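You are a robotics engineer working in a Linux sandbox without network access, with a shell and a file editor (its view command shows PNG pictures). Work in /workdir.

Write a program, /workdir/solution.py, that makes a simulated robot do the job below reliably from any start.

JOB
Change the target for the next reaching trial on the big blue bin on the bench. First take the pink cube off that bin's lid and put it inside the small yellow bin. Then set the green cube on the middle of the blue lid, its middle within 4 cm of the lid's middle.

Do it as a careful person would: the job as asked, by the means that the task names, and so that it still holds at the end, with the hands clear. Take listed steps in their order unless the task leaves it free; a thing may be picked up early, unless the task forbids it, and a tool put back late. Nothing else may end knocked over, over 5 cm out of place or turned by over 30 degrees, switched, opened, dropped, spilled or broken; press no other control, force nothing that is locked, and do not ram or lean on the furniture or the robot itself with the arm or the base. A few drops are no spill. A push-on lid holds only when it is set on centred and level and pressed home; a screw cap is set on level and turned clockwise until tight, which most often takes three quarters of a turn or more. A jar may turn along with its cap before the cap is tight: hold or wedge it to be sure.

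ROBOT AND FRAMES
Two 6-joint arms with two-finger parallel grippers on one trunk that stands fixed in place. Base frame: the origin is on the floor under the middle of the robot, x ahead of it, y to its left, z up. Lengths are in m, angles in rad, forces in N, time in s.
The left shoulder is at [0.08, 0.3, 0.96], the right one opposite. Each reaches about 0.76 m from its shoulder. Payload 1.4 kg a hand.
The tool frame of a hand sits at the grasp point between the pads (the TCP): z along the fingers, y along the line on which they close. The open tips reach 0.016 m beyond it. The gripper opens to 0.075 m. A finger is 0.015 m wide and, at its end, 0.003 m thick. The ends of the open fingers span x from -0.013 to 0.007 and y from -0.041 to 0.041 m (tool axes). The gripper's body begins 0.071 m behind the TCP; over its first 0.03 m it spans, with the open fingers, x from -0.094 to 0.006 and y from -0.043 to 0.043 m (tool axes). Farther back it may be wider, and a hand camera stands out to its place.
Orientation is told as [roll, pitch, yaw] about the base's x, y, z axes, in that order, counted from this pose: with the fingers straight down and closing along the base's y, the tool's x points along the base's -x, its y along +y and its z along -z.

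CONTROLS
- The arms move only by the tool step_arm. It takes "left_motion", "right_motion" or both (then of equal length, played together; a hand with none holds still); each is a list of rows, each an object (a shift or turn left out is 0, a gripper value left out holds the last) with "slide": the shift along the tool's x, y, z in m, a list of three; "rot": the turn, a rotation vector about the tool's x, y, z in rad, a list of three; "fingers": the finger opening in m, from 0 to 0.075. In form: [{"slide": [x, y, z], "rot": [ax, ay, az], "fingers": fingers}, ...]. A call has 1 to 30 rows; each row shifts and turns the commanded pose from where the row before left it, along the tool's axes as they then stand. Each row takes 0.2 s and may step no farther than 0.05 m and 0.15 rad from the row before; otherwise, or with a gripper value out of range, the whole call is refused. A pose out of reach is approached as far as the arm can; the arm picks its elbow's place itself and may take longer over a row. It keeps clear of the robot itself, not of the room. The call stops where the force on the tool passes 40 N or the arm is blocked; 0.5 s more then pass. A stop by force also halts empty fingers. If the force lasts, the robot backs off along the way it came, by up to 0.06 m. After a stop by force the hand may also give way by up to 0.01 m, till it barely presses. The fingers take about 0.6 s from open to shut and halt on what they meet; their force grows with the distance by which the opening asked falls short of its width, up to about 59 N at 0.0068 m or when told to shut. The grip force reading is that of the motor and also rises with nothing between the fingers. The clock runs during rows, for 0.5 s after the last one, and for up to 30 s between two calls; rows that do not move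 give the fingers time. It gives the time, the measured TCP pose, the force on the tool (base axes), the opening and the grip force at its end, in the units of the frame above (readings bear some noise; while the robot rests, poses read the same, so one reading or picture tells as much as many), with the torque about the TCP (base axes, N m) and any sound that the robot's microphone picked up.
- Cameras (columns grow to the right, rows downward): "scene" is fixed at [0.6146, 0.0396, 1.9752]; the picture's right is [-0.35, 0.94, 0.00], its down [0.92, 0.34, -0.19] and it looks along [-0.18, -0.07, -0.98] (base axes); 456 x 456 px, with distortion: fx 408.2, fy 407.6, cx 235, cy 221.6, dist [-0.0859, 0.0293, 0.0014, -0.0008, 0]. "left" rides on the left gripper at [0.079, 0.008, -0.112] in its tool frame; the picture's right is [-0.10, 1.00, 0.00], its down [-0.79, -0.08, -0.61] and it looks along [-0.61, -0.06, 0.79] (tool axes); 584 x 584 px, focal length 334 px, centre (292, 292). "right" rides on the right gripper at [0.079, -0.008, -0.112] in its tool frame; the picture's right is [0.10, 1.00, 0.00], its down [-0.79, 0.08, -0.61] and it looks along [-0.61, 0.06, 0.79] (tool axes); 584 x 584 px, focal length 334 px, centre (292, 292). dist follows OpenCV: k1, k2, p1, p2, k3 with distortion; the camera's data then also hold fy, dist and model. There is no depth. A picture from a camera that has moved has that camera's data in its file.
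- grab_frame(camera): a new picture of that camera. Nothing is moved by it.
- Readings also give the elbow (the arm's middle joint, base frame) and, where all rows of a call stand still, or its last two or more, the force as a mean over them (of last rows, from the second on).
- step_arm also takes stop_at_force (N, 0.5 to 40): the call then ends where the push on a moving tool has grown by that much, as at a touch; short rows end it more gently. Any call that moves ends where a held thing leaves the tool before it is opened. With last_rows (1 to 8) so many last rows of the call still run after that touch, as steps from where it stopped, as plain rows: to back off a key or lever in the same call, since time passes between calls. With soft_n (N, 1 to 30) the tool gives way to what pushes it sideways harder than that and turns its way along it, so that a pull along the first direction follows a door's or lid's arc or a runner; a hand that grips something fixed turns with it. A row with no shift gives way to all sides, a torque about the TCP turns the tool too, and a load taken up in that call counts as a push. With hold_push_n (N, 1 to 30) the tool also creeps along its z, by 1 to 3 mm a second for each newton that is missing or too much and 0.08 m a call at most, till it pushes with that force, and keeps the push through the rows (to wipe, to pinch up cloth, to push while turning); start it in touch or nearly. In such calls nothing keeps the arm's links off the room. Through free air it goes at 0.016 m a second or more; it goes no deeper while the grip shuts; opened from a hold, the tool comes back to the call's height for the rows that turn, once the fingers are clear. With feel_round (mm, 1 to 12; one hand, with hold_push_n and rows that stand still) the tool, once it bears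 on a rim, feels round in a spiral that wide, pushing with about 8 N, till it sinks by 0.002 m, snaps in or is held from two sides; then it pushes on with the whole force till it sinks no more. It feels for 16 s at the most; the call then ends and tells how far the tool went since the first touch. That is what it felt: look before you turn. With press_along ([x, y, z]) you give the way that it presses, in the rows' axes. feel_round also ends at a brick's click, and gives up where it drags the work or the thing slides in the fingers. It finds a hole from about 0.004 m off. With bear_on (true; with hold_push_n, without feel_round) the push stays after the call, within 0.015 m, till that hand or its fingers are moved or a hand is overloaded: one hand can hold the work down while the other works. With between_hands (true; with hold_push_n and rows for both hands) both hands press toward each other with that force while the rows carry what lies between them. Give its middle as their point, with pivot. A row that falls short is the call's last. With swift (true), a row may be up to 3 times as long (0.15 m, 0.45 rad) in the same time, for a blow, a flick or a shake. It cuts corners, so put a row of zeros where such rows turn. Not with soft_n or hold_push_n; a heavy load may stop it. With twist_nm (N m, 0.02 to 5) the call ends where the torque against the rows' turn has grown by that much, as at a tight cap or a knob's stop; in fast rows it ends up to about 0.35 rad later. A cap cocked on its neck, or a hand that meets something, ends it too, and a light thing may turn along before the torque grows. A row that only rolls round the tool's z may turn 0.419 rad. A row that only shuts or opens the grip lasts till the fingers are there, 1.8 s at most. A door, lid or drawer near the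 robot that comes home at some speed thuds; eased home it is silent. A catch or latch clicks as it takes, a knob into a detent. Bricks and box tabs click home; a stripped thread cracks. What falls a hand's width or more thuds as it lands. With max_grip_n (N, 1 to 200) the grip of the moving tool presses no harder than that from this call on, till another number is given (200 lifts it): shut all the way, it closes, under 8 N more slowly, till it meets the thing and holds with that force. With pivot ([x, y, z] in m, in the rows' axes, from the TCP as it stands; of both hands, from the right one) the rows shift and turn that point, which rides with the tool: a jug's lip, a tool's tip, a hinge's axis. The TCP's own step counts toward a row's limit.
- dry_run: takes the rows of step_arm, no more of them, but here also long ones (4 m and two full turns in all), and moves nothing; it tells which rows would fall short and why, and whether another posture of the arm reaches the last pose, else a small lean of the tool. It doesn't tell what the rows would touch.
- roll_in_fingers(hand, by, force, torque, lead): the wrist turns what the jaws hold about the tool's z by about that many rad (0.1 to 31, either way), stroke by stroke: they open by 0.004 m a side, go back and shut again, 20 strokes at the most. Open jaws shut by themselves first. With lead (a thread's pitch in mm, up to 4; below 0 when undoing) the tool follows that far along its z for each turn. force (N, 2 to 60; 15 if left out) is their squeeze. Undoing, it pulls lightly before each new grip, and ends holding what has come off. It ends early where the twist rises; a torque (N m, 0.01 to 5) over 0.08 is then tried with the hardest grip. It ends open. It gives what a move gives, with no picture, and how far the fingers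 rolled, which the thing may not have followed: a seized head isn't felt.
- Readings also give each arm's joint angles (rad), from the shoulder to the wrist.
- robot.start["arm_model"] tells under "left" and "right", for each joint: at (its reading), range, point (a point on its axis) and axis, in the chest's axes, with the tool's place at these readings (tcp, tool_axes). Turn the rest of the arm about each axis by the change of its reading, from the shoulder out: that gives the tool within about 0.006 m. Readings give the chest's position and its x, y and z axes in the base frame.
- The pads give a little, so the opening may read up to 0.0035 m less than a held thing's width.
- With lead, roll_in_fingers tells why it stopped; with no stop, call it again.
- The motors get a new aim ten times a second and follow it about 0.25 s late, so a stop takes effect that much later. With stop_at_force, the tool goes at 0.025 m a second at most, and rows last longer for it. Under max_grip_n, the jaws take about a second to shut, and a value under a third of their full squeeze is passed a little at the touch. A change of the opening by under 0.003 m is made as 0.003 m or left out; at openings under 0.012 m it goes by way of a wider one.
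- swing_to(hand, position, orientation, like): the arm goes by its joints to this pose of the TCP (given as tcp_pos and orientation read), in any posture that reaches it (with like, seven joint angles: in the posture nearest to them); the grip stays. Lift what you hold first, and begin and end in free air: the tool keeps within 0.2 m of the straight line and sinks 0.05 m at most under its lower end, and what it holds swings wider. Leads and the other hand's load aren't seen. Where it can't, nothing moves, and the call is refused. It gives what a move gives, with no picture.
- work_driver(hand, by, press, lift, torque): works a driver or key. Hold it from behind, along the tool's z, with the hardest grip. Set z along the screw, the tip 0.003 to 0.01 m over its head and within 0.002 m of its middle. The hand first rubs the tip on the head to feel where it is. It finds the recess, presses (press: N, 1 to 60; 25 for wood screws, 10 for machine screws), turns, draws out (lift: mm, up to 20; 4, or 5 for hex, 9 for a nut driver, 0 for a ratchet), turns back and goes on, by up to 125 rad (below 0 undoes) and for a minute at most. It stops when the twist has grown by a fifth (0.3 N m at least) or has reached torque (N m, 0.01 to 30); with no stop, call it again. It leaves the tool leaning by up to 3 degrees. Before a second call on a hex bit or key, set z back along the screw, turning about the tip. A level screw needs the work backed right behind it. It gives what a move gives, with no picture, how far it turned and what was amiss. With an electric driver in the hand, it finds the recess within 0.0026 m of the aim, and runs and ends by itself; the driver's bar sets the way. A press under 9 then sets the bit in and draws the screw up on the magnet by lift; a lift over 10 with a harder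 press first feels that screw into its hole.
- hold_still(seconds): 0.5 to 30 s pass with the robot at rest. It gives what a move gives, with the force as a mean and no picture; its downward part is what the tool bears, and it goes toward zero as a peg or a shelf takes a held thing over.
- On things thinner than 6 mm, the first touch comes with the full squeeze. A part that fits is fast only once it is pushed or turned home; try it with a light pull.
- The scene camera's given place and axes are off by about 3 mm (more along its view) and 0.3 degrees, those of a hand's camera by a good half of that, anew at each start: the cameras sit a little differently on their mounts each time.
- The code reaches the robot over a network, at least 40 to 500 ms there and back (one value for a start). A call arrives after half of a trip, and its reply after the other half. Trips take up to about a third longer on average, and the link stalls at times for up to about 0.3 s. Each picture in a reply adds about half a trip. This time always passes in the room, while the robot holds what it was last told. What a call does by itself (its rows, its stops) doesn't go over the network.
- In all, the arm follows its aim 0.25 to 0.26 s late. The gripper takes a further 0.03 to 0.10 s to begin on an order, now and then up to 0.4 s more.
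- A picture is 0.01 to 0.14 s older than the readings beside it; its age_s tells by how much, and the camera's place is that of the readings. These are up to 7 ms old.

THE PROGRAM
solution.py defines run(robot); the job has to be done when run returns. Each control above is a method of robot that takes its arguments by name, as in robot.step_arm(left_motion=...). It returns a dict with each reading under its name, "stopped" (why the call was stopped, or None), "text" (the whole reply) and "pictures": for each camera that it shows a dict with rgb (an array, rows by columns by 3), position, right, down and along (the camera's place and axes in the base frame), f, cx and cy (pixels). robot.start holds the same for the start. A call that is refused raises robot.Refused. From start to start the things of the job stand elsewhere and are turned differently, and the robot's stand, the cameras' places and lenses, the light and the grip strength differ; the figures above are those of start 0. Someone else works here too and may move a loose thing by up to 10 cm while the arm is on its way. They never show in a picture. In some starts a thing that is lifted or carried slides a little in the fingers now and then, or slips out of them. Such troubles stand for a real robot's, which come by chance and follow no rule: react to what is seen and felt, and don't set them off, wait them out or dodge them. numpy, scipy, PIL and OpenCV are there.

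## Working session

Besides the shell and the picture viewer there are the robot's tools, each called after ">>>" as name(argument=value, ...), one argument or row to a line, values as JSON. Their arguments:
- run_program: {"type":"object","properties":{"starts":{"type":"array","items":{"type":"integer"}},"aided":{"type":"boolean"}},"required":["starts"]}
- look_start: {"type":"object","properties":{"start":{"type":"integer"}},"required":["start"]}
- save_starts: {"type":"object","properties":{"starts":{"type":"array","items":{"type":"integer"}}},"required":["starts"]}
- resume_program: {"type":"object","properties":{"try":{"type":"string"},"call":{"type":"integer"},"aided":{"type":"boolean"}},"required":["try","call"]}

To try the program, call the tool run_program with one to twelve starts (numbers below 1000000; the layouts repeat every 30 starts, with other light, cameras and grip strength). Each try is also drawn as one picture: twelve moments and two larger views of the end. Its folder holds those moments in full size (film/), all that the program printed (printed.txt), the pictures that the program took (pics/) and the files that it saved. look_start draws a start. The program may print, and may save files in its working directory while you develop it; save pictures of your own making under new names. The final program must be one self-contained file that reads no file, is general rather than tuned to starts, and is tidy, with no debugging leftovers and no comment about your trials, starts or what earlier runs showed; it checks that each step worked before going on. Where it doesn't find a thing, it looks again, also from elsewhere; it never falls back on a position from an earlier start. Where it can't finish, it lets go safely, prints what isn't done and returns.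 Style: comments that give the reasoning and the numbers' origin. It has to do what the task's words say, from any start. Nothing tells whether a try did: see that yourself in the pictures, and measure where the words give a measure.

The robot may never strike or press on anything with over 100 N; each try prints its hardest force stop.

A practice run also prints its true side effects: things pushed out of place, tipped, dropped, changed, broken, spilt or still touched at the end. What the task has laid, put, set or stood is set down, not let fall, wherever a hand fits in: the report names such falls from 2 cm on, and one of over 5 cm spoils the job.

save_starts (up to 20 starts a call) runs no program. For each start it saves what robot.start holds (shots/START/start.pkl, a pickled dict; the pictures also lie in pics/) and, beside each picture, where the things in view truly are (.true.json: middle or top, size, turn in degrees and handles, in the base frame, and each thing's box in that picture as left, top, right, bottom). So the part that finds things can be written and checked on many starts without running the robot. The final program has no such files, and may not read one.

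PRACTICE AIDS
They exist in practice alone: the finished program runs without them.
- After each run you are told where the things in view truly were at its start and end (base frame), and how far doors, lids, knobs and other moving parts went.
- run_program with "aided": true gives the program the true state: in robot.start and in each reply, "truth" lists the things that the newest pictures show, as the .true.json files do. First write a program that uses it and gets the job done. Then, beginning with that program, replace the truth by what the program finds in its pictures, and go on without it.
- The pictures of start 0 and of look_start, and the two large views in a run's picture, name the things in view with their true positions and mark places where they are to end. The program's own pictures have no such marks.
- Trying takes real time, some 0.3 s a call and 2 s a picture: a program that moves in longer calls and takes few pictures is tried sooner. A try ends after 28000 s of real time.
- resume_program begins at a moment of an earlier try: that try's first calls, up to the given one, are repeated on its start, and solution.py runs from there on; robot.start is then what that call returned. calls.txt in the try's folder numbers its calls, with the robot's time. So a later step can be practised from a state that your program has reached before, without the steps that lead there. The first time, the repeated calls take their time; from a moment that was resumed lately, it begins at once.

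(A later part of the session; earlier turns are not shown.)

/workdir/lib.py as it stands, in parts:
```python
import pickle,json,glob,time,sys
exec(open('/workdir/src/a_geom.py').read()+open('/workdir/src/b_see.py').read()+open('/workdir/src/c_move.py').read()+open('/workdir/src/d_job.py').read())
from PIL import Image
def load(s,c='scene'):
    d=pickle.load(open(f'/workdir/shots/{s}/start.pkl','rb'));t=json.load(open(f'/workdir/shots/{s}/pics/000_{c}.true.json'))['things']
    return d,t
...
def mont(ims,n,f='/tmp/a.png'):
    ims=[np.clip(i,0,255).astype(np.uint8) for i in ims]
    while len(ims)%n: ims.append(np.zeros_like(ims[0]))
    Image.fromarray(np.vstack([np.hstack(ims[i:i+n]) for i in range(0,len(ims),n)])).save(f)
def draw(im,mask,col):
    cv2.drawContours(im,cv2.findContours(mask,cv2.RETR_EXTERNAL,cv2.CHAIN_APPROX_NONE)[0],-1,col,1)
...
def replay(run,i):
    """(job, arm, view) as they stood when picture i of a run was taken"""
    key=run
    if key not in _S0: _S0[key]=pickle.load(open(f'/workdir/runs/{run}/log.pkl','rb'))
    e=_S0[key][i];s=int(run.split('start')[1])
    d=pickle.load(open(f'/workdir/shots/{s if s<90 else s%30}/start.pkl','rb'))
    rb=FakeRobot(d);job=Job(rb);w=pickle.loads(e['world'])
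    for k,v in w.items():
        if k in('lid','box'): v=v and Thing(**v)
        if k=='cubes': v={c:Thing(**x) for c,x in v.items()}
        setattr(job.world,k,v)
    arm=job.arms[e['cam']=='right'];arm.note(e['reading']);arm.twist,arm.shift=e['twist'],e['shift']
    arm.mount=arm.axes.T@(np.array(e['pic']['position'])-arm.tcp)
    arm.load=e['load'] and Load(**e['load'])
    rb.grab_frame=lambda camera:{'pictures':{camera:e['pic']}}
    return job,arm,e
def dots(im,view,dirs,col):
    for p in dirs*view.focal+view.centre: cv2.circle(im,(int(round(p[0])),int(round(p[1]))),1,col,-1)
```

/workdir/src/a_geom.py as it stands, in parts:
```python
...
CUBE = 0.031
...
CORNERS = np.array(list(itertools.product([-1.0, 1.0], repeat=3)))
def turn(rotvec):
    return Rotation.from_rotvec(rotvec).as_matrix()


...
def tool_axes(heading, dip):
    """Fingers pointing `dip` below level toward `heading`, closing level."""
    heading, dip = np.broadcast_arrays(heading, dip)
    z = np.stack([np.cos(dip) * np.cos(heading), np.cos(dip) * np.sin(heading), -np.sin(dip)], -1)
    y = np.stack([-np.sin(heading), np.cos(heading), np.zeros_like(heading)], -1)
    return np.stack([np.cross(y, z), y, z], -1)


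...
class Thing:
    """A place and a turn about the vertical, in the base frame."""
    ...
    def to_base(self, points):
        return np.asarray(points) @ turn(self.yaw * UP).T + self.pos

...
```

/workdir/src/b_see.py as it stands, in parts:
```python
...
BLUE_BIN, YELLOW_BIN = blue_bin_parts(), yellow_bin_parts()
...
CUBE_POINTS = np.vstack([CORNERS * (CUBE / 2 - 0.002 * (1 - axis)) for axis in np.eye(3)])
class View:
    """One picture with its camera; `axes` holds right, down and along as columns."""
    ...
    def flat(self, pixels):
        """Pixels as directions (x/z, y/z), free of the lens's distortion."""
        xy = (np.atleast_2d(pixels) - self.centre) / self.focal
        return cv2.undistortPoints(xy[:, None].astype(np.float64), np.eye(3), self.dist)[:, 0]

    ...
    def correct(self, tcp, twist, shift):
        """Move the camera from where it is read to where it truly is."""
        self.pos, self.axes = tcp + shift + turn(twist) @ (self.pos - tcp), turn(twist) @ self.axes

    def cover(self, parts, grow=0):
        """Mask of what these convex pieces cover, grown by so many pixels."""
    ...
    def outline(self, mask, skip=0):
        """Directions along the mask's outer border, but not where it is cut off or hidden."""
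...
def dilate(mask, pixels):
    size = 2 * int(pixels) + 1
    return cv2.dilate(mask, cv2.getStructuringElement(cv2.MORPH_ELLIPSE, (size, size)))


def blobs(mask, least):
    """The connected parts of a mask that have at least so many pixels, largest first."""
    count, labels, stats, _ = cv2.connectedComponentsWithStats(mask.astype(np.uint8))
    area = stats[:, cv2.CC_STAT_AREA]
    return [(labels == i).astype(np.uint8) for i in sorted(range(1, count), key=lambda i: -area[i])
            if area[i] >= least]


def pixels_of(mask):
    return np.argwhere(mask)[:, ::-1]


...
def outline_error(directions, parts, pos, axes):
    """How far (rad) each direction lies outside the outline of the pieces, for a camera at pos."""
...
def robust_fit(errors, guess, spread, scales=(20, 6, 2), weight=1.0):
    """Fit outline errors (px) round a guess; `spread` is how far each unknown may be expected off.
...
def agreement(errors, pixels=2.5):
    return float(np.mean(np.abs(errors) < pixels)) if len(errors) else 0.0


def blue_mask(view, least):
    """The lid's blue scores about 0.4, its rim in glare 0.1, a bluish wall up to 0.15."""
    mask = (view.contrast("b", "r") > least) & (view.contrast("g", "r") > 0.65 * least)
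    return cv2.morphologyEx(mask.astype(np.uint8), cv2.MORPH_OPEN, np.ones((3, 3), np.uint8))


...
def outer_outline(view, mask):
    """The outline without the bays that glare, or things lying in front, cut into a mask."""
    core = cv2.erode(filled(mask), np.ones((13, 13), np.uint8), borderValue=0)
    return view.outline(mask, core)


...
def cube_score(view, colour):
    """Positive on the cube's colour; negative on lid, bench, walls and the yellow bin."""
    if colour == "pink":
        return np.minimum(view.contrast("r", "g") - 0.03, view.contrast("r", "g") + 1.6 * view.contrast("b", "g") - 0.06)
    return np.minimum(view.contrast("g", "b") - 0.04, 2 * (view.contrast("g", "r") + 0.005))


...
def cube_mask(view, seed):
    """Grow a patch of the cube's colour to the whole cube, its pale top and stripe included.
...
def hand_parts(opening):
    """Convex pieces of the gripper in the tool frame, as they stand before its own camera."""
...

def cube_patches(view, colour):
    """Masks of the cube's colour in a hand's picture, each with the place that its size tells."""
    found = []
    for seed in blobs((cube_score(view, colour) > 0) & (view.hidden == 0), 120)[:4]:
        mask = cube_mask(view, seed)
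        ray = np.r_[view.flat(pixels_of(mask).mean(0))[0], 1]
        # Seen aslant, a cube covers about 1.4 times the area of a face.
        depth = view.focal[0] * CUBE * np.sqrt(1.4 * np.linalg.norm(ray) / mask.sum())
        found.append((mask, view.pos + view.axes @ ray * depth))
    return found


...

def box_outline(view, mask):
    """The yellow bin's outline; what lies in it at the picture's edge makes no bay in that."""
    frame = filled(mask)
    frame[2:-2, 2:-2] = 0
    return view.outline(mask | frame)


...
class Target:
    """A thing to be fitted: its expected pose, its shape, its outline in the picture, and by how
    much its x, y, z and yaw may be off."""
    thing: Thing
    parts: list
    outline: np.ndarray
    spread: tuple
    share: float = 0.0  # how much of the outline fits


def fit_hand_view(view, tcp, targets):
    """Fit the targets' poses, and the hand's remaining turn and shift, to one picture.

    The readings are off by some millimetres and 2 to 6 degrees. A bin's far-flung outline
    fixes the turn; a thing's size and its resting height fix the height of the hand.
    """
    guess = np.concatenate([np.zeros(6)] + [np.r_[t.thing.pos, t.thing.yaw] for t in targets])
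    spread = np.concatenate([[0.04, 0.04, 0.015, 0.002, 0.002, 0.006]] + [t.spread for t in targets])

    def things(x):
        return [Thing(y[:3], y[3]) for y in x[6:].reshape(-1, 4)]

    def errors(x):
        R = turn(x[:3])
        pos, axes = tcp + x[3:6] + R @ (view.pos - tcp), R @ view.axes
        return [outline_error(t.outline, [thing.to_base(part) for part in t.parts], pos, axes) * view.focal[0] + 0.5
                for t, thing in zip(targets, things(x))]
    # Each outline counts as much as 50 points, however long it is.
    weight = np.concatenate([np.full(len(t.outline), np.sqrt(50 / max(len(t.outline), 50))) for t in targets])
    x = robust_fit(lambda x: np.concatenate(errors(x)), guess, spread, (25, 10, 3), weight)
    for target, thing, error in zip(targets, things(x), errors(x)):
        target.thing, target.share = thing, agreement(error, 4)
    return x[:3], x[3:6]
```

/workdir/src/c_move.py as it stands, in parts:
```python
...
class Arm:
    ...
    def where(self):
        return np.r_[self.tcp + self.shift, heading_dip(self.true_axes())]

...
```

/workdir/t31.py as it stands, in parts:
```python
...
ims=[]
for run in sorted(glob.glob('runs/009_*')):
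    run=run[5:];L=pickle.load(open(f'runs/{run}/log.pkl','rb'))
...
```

View /tmp/a.png

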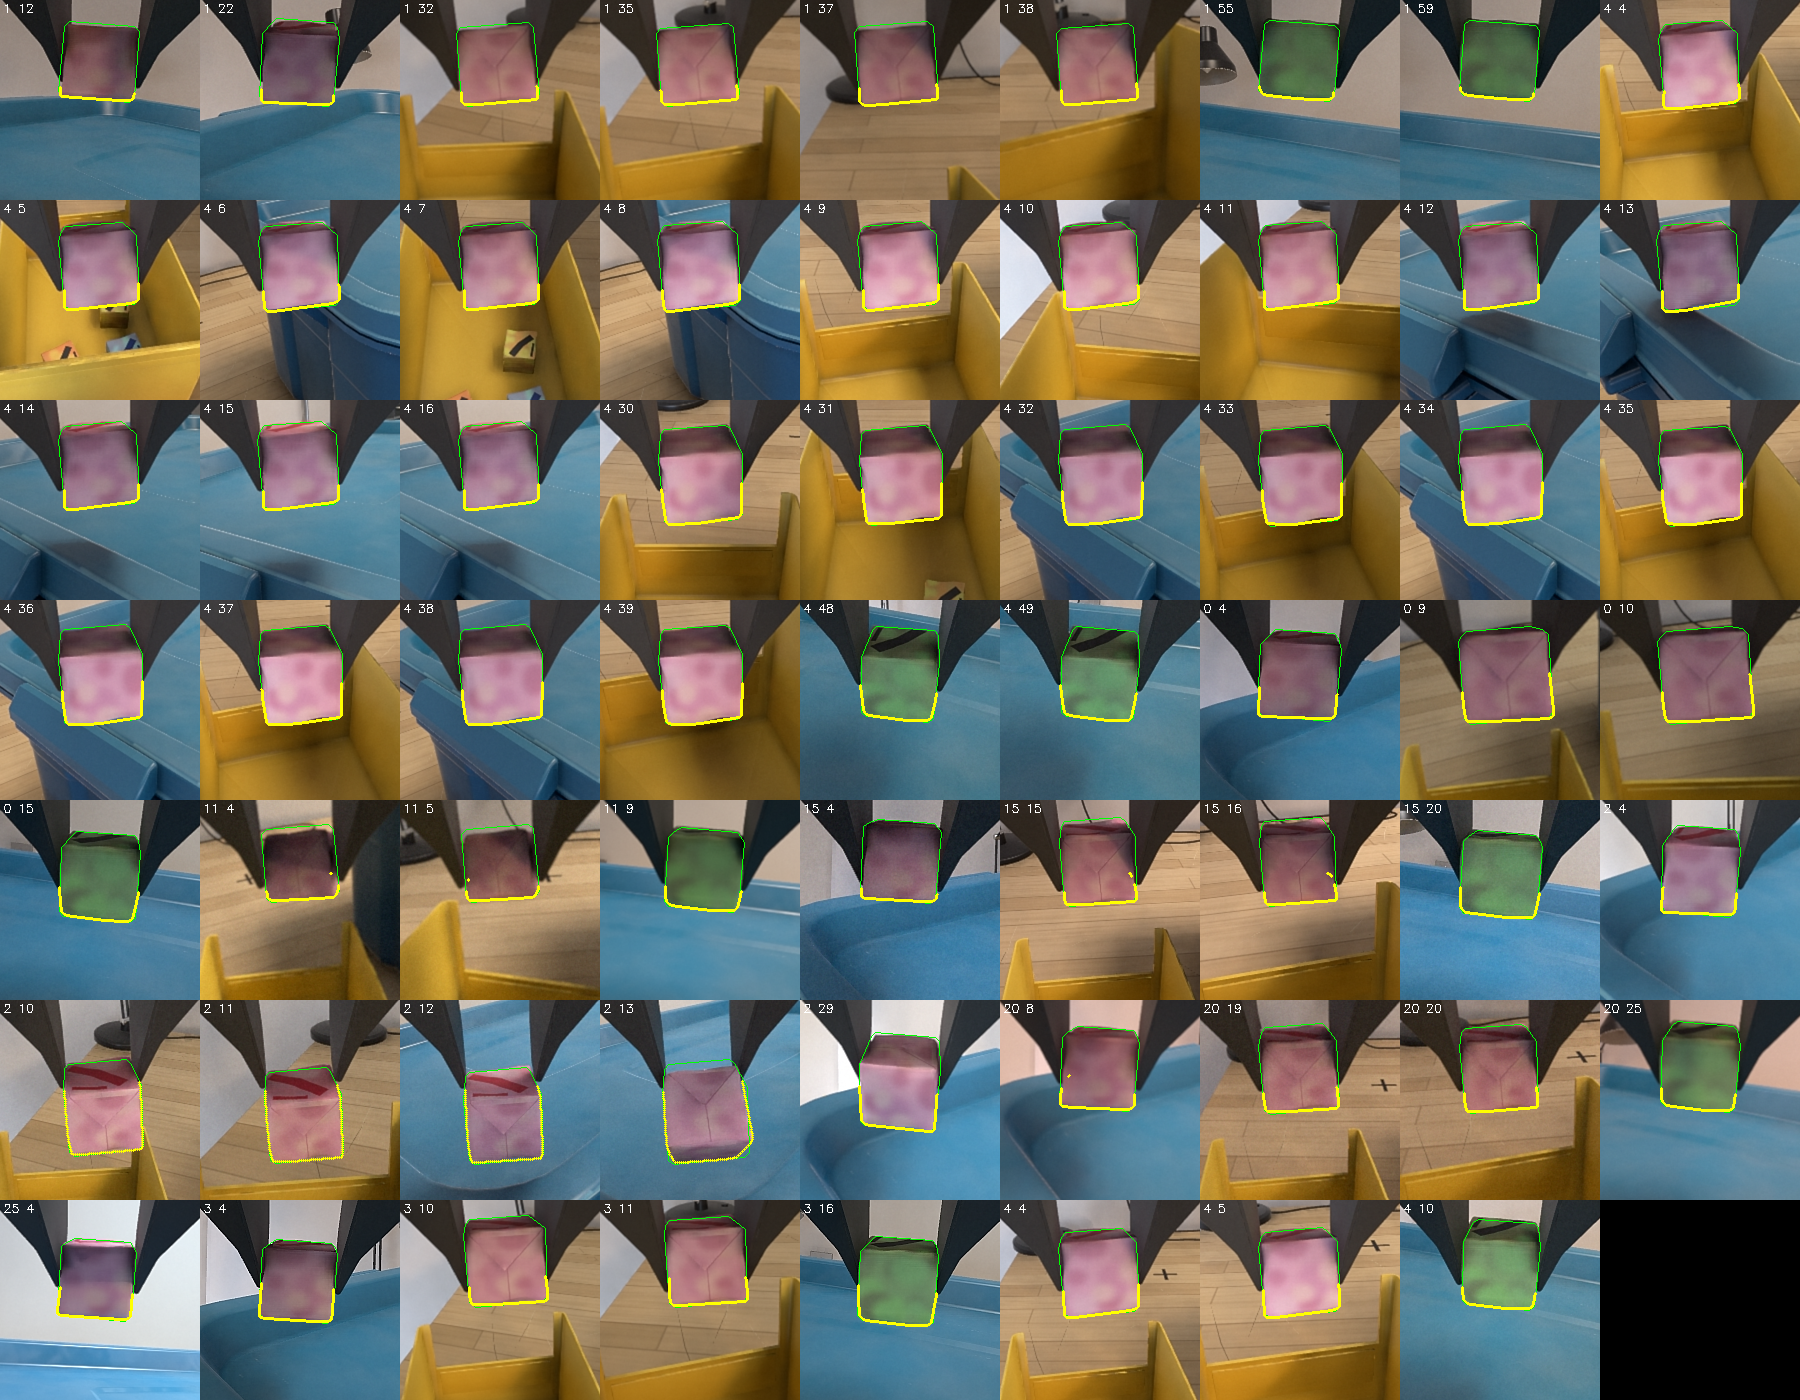

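```bash
cd /workdir && cp -r src src_v1 && python - <<'EOF'
import re
def sub(path, old, new):
    s=open(path).read(); assert s.count(old)==1,(path,old[:60],s.count(old)); open(path,'w').write(s.replace(old,new))
def between(path, a, b, new):
    s=open(path).read(); i=s.index(a); j=s.index(b,i) if b else len(s); open(path,'w').write(s[:i]+new+s[j:])
B='src/b_see.py'
between(B,'def cube_patches','def box_outline','''def cube_patches(view, colour, region=1):
    """Masks of the things of the cube's colour in a hand's picture, largest first."""
    score = cube_score(view, colour)
    for patch in blobs((score > 0) & (region > view.hidden), 120)[:4]:
        # In warm light a shadow has a little of the pink's tint, but under a third of it.
        strong = patch & (score > 0.3 * np.percentile(score[patch > 0], 85))
        yield cube_mask(view, (blobs(strong, 60) or [patch])[0])


def place_by_size(view, mask):
    """Where a cube is, to a tenth of its distance: seen aslant it covers 1.4 times a face's area."""
    ray = np.r_[view.flat(pixels_of(mask).mean(0))[0], 1]
    return view.pos + view.axes @ ray * view.focal[0] * CUBE * np.sqrt(1.4 * np.linalg.norm(ray) / mask.sum())


def cube_outline(view, mask):
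    """A standing cube's outline without its foot, which is lost in its shadow or behind the rim."""
    def rise(directions):
        rays = np.c_[directions, np.ones(len(directions))]
        return rays @ view.axes[2] / np.linalg.norm(rays, axis=1)
    directions, whole = view.outline(mask), rise(view.flat(pixels_of(mask)[::7]))
    return directions[rise(directions) > whole.min() + 0.35 * np.ptp(whole)]


def fit_held_cube(view, mask, tcp, axes, offset, dip):
    """The middle of a held cube in the tool frame, or None if the mask isn't its shape."""
    directions = view.outline(mask)

    def errors(x):
        points = (CUBE_POINTS @ tool_axes(0.0, x[3]) + x[:3]) @ axes.T + tcp
        return outline_error(directions, [points], view.pos, view.axes) * view.focal[0] + 0.5
    if len(directions) < 60:
        return None
    x = robust_fit(errors, np.r_[offset, dip], np.r_[0.012, 0.002, 0.012, 0.12], (25, 10, 3), 0.65)
    return x[:3] * [1, 0, 1] if agreement(errors(x), 4) > 0.85 else None


def lid_outline(view, lid):
    """The lid's far edge in a hand's picture, within 9 degrees of where it is expected.

    The rest of the blue bin's outline is of no use: its glossy sides mirror the bench.
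    """
    masks = blobs(blue_mask(view, 0.18) & (view.hidden == 0), 2000)
    if not masks:
        return np.zeros((0, 2))
    directions = outer_outline(view, masks[0])
    top = [lid.to_base(BLUE_BIN[0])]
    error, raised = [outline_error(directions + up * view.axes[2, :2], top, view.pos, view.axes) for up in (0, 0.01)]
    return directions[(np.abs(error) < np.radians(9)) & (raised - error > 0.005)]


''')
sub(B,'''    """A thing to be fitted: its expected pose, its shape, its outline in the picture, and by how
    much its x, y, z and yaw may be off."""''','''    """A thing to be fitted: its expected pose, its shape, its outline in the picture, and by how
    much its x, y, z and yaw, and its outline (px, all round), may be off."""''')
between(B,'    guess = np.concatenate([np.zeros(6)]','    # Each outline counts','''    guess = np.concatenate([np.zeros(6)] + [np.r_[t.thing.pos, t.thing.yaw, 0.5] for t in targets])
    spread = np.concatenate([[0.04, 0.04, 0.015, 0.003, 0.003, 0.006]] + [t.spread for t in targets])

    def things(x):
        return [Thing(y[:3], y[3]) for y in x[6:].reshape(-1, 5)]

    def errors(x):
        R = turn(x[:3])
        pos, axes = tcp + x[3:6] + R @ (view.pos - tcp), R @ view.axes
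        return [outline_error(t.outline, [thing.to_base(part) for part in t.parts], pos, axes) * view.focal[0] + grown
                for t, thing, grown in zip(targets, things(x), x[10::5])]
''')
EOF
cat > t34.py <<'EOF'
# offline: cube fits on logged pictures, prior = truth + nothing; compare with in-hand truth
from lib import *
ims=[];rows=[]
for run in sorted(glob.glob('runs/009_*')+glob.glob('runs/008_*')):
    run=run[5:]
    try: L=pickle.load(open(f'runs/{run}/log.pkl','rb'))
    except Exception: continue
    n=0
    for i,e in enumerate(L):
        if e['cam']=='scene' or e.get('load') or n>=9: continue
        job,arm,e=replay(run,i);arm.shift=arm.shift*[0,0,1];ld=arm.load;v=View(e['pic']);w=job.world
        v.hidden=v.cover([p@arm.axes.T+arm.tcp for p in hand_parts(arm.opening)],9);v.correct(arm.tcp,arm.twist,arm.shift)
        cs=[t for t in e['truth'] if t['name']=='cube' and t['centre'][2]>1]
        if not cs: continue
        t=min(cs,key=lambda t:np.linalg.norm(t['centre']-arm.tcp));c=np.array(t['centre'])-[0,0,.0005]
        if np.linalg.norm(c-arm.tcp)>.13: continue
        col=min(w.cubes,key=lambda k:np.linalg.norm(w.cubes[k].pos-c));n+=1
        im=e['pic']['rgb'].copy()
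        ms=list(cube_patches(v,col,v.cover([c+CORNERS*.04])))
        if not ms: print(run,i,'no patch');continue
        m=ms[0];d=cube_outline(v,m);v.hidden|=dilate(m,5);v.hidden=dilate(v.hidden,2)
        res=[]
        for sp in (.004,.05):
            lid=Target(w.lid,BLUE_BIN,lid_outline(v,w.lid),(.004,.004,1e-4,.005,.3));cu=Target(Thing(c,np.radians(t['yaw'])),[CUBE_POINTS],d,(sp,sp,.001,.15,1.0))
            tw,sh=fit_hand_view(v,arm.where()[:3],[lid,cu])
            u=(c-v.pos)*[1,1,0];u/=np.linalg.norm(u);dl=cu.thing.pos-sh-c
            res+=[dl@u*1e3,np.cross(u,dl)[2]*1e3,(sh+arm.shift)[2]*1e3,np.degrees(cu.thing.yaw)-t['yaw'],cu.share*100,lid.share*100]
        rows.append(res)
        if min(res[4],res[5])<85 or abs(res[3])>12 or abs(res[6])>15: print(run[2:],i,col[0],'dist %.0f'%(np.linalg.norm(c-arm.tcp)*1e3),np.array(res),len(lid.outline))
        v.correct(arm.where()[:3],tw,sh);draw(im,v.cover([cu.thing.to_base(CUBE_POINTS)]),(0,255,0));dots(im,v,d,(255,255,0))
        x,y=np.clip(pixels_of(m).mean(0).astype(int),75,508);im=im[y-75:y+75,x-75:x+75][::-1,::-1].copy();cv2.putText(im,run[2]+run[9:]+' %d'%i,(3,12),0,.4,(255,255,255));ims.append(im)
rows=np.array(rows);print(len(rows),'mean',rows.mean(0),'\nsd',rows.std(0))
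mont(ims,12)
EOF
time python t34.py
```

```text
Traceback (most recent call last):
  File "/workdir/t34.py", line 11, in <module>
    job,arm,e=replay(run,i);arm.shift=arm.shift*[0,0,1];ld=arm.load;v=View(e['pic']);w=job.world
              ~~~~~~^^^^^^^
  File "/workdir/lib.py", line 28, in replay
    rb=FakeRobot(d);job=Job(rb);w=pickle.loads(e['world'])
                                               ~^^^^^^^^^
KeyError: 'world'

real	0m0.569s
user	0m0.592s
sys	0m0.139s
```

View /tmp/a.png

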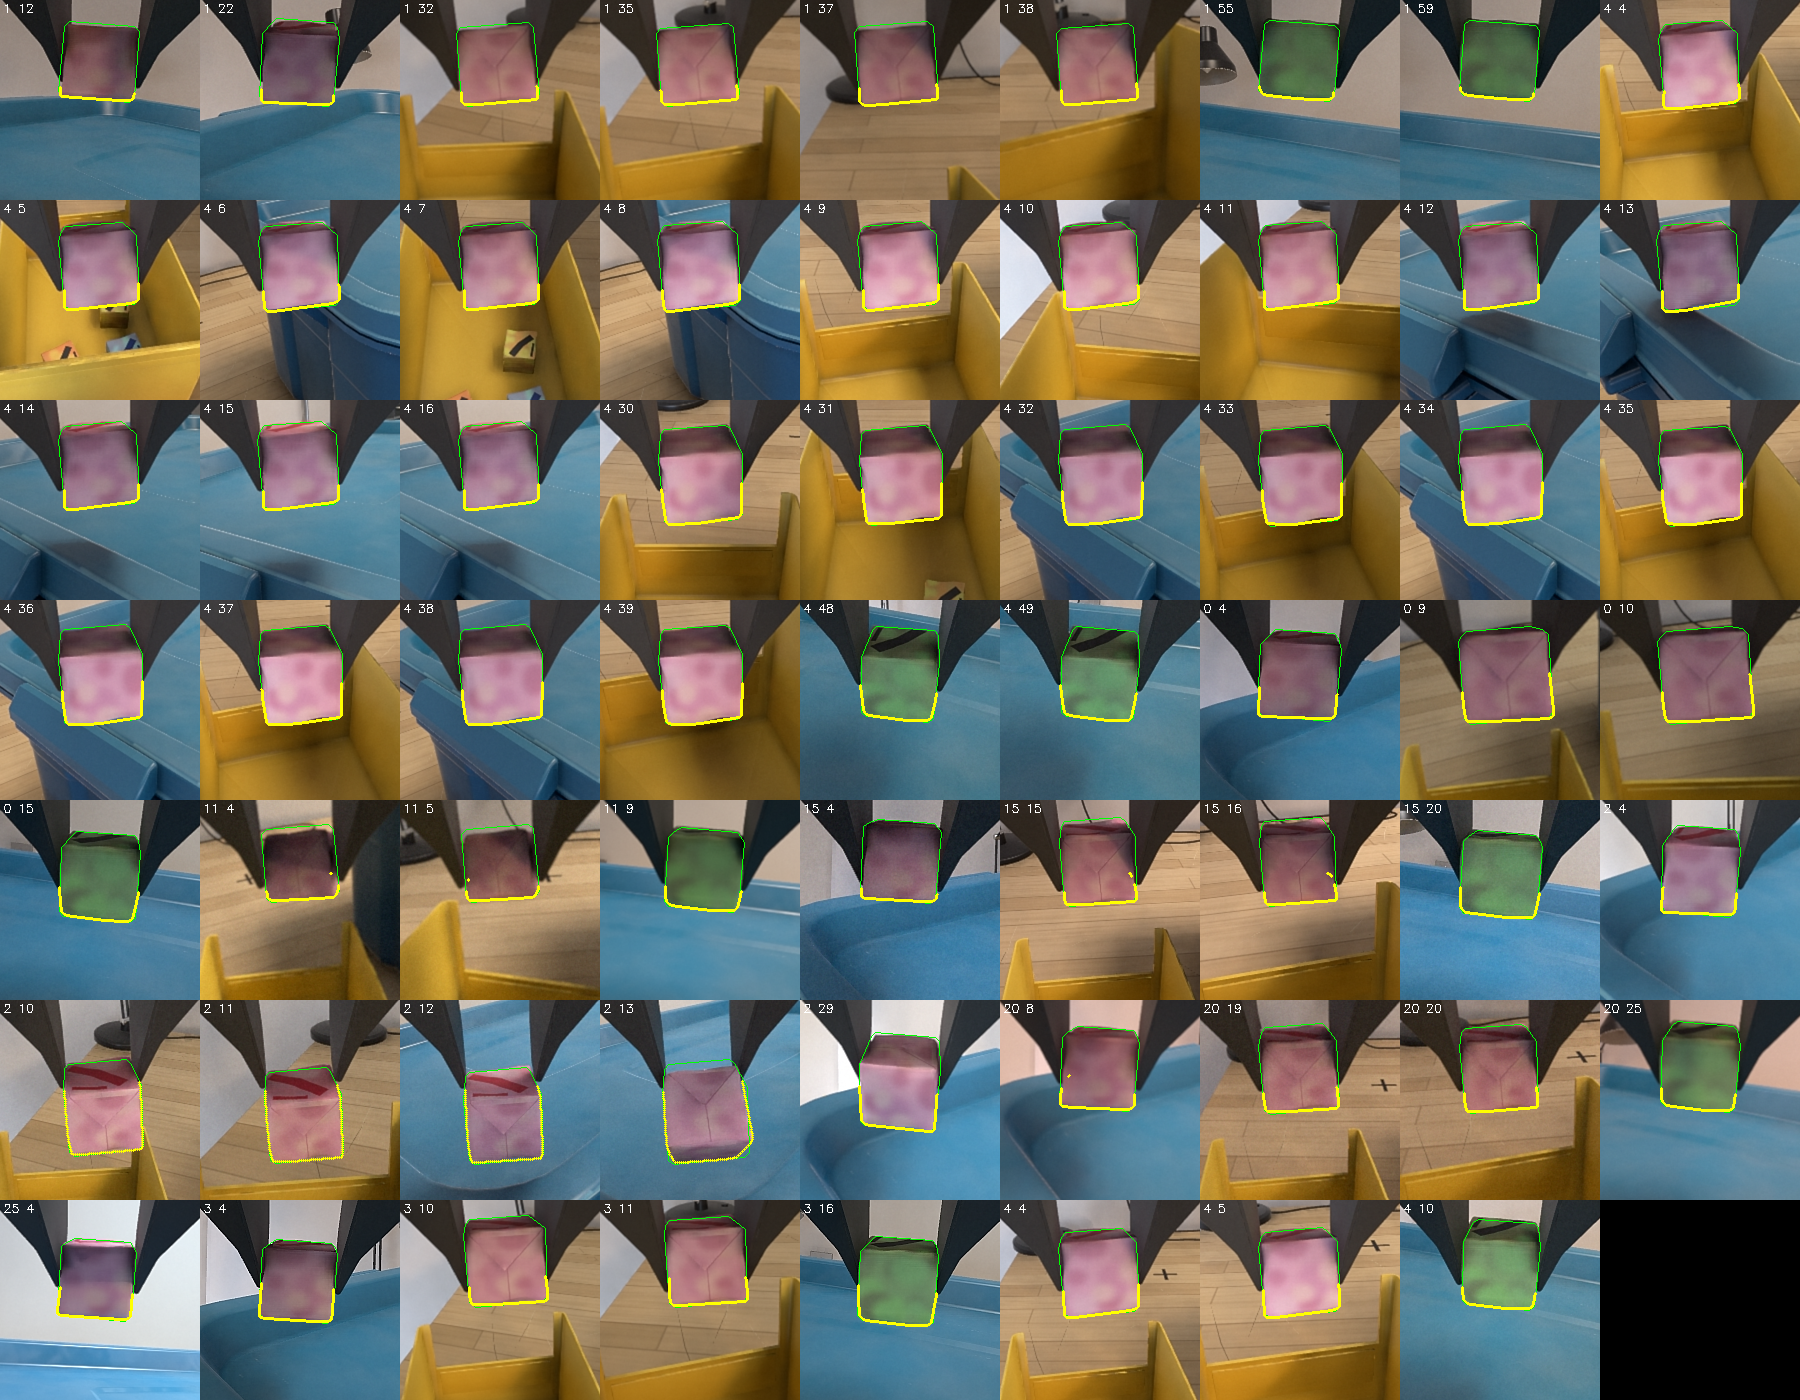

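```bash
cd /workdir && sed -i "s/if e\['cam'\]=='scene' or/if 'world' not in e or/" t34.py && time python t34.py
```

```text
8_start1 8 p dist 54 [  2.2  -3.7  -1.4   0.6 100.    0.    6.3  -4.4  -1.3  -0.1 100.    0. ] 0
8_start1 27 p dist 85 [  5.   -2.6 -13.1   1.8 100.   85.6  28.6  -2.5  -6.   -7.7 100.   83.7] 104
8_start1 31 p dist 91 [  2.4   0.1 -15.4  -0.3 100.   73.7   9.2   0.  -13.2  -0.4 100.   73.7] 76
8_start4 21 p dist 86 [ 2.6 -1.9 -2.7  0.4 79.4 91.5  5.5 -1.9 -1.1 -3.2 80.9 91.5] 118
8_start4 22 p dist 94 [-0.1  0.  -4.3 -6.9 79.7 93.4  0.   0.  -4.2 -6.9 79.7 93.4] 91
8_start4 23 p dist 89 [ 1.9 -1.5 -4.  13.5 78.8 93.3  6.5 -1.7 -1.5  5.4 78.8 95.5] 89
8_start4 27 p dist 95 [ 1.4 -1.1 -4.2 16.5 83.6 88.5  6.5 -1.2 -1.4  4.3 79.1 90.6] 96
8_start4 28 p dist 60 [ 4.1 -0.7 -2.1  1.5 77.3 94.3  8.  -0.5 -0.1 -5.  78.7 95.3] 106
9_start15 3 p dist 19 [  4.7   0.2  -5.1   1.1 100.  100.   18.    0.5  -3.8  -3.9 100.  100. ] 139
9_start2 7 p dist 70 [  5.5  -2.4 -12.2  -2.8 100.   94.7  17.1  -3.3  -7.    0.9 100.   96.1] 76
9_start20 1 p dist 81 [  3.6  -0.4  -6.8  -1.3 100.   68.   14.5  -0.8  -2.1  -6.4 100.   73.8] 122
9_start20 2 p dist 56 [  3.7  -1.5  -6.1   0.1 100.   72.   13.   -1.6  -3.9  -4.4 100.   72.7] 161
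9_start20 5 p dist 88 [ -0.8   1.6 -11.2   0.  100.   68.5  -1.8   1.7 -11.6   0.1 100.   67.9] 168
9_start20 6 p dist 63 [  2.7  -1.8 -12.7  -0.6 100.   62.3  10.3  -2.1 -10.8  -0.4  98.5  63.1] 130
83 mean [ 1.4  0.4 -6.   0.6 98.5 92.1  4.3  0.3 -5.  -0.1 98.5 92.3] 
sd [ 2.2  2.9  5.3  3.   5.  12.4  6.2  3.1  5.5  2.6  5.1 12.3]
real	0m25.683s
user	0m25.378s
sys	0m0.751s
```

```bash
cd /workdir && python -c "
from PIL import Image
im=Image.open('/tmp/a.png');im.resize((im.width*5//6,im.height*5//6)).save('/tmp/b.png')"
```

```text
(no output)
```

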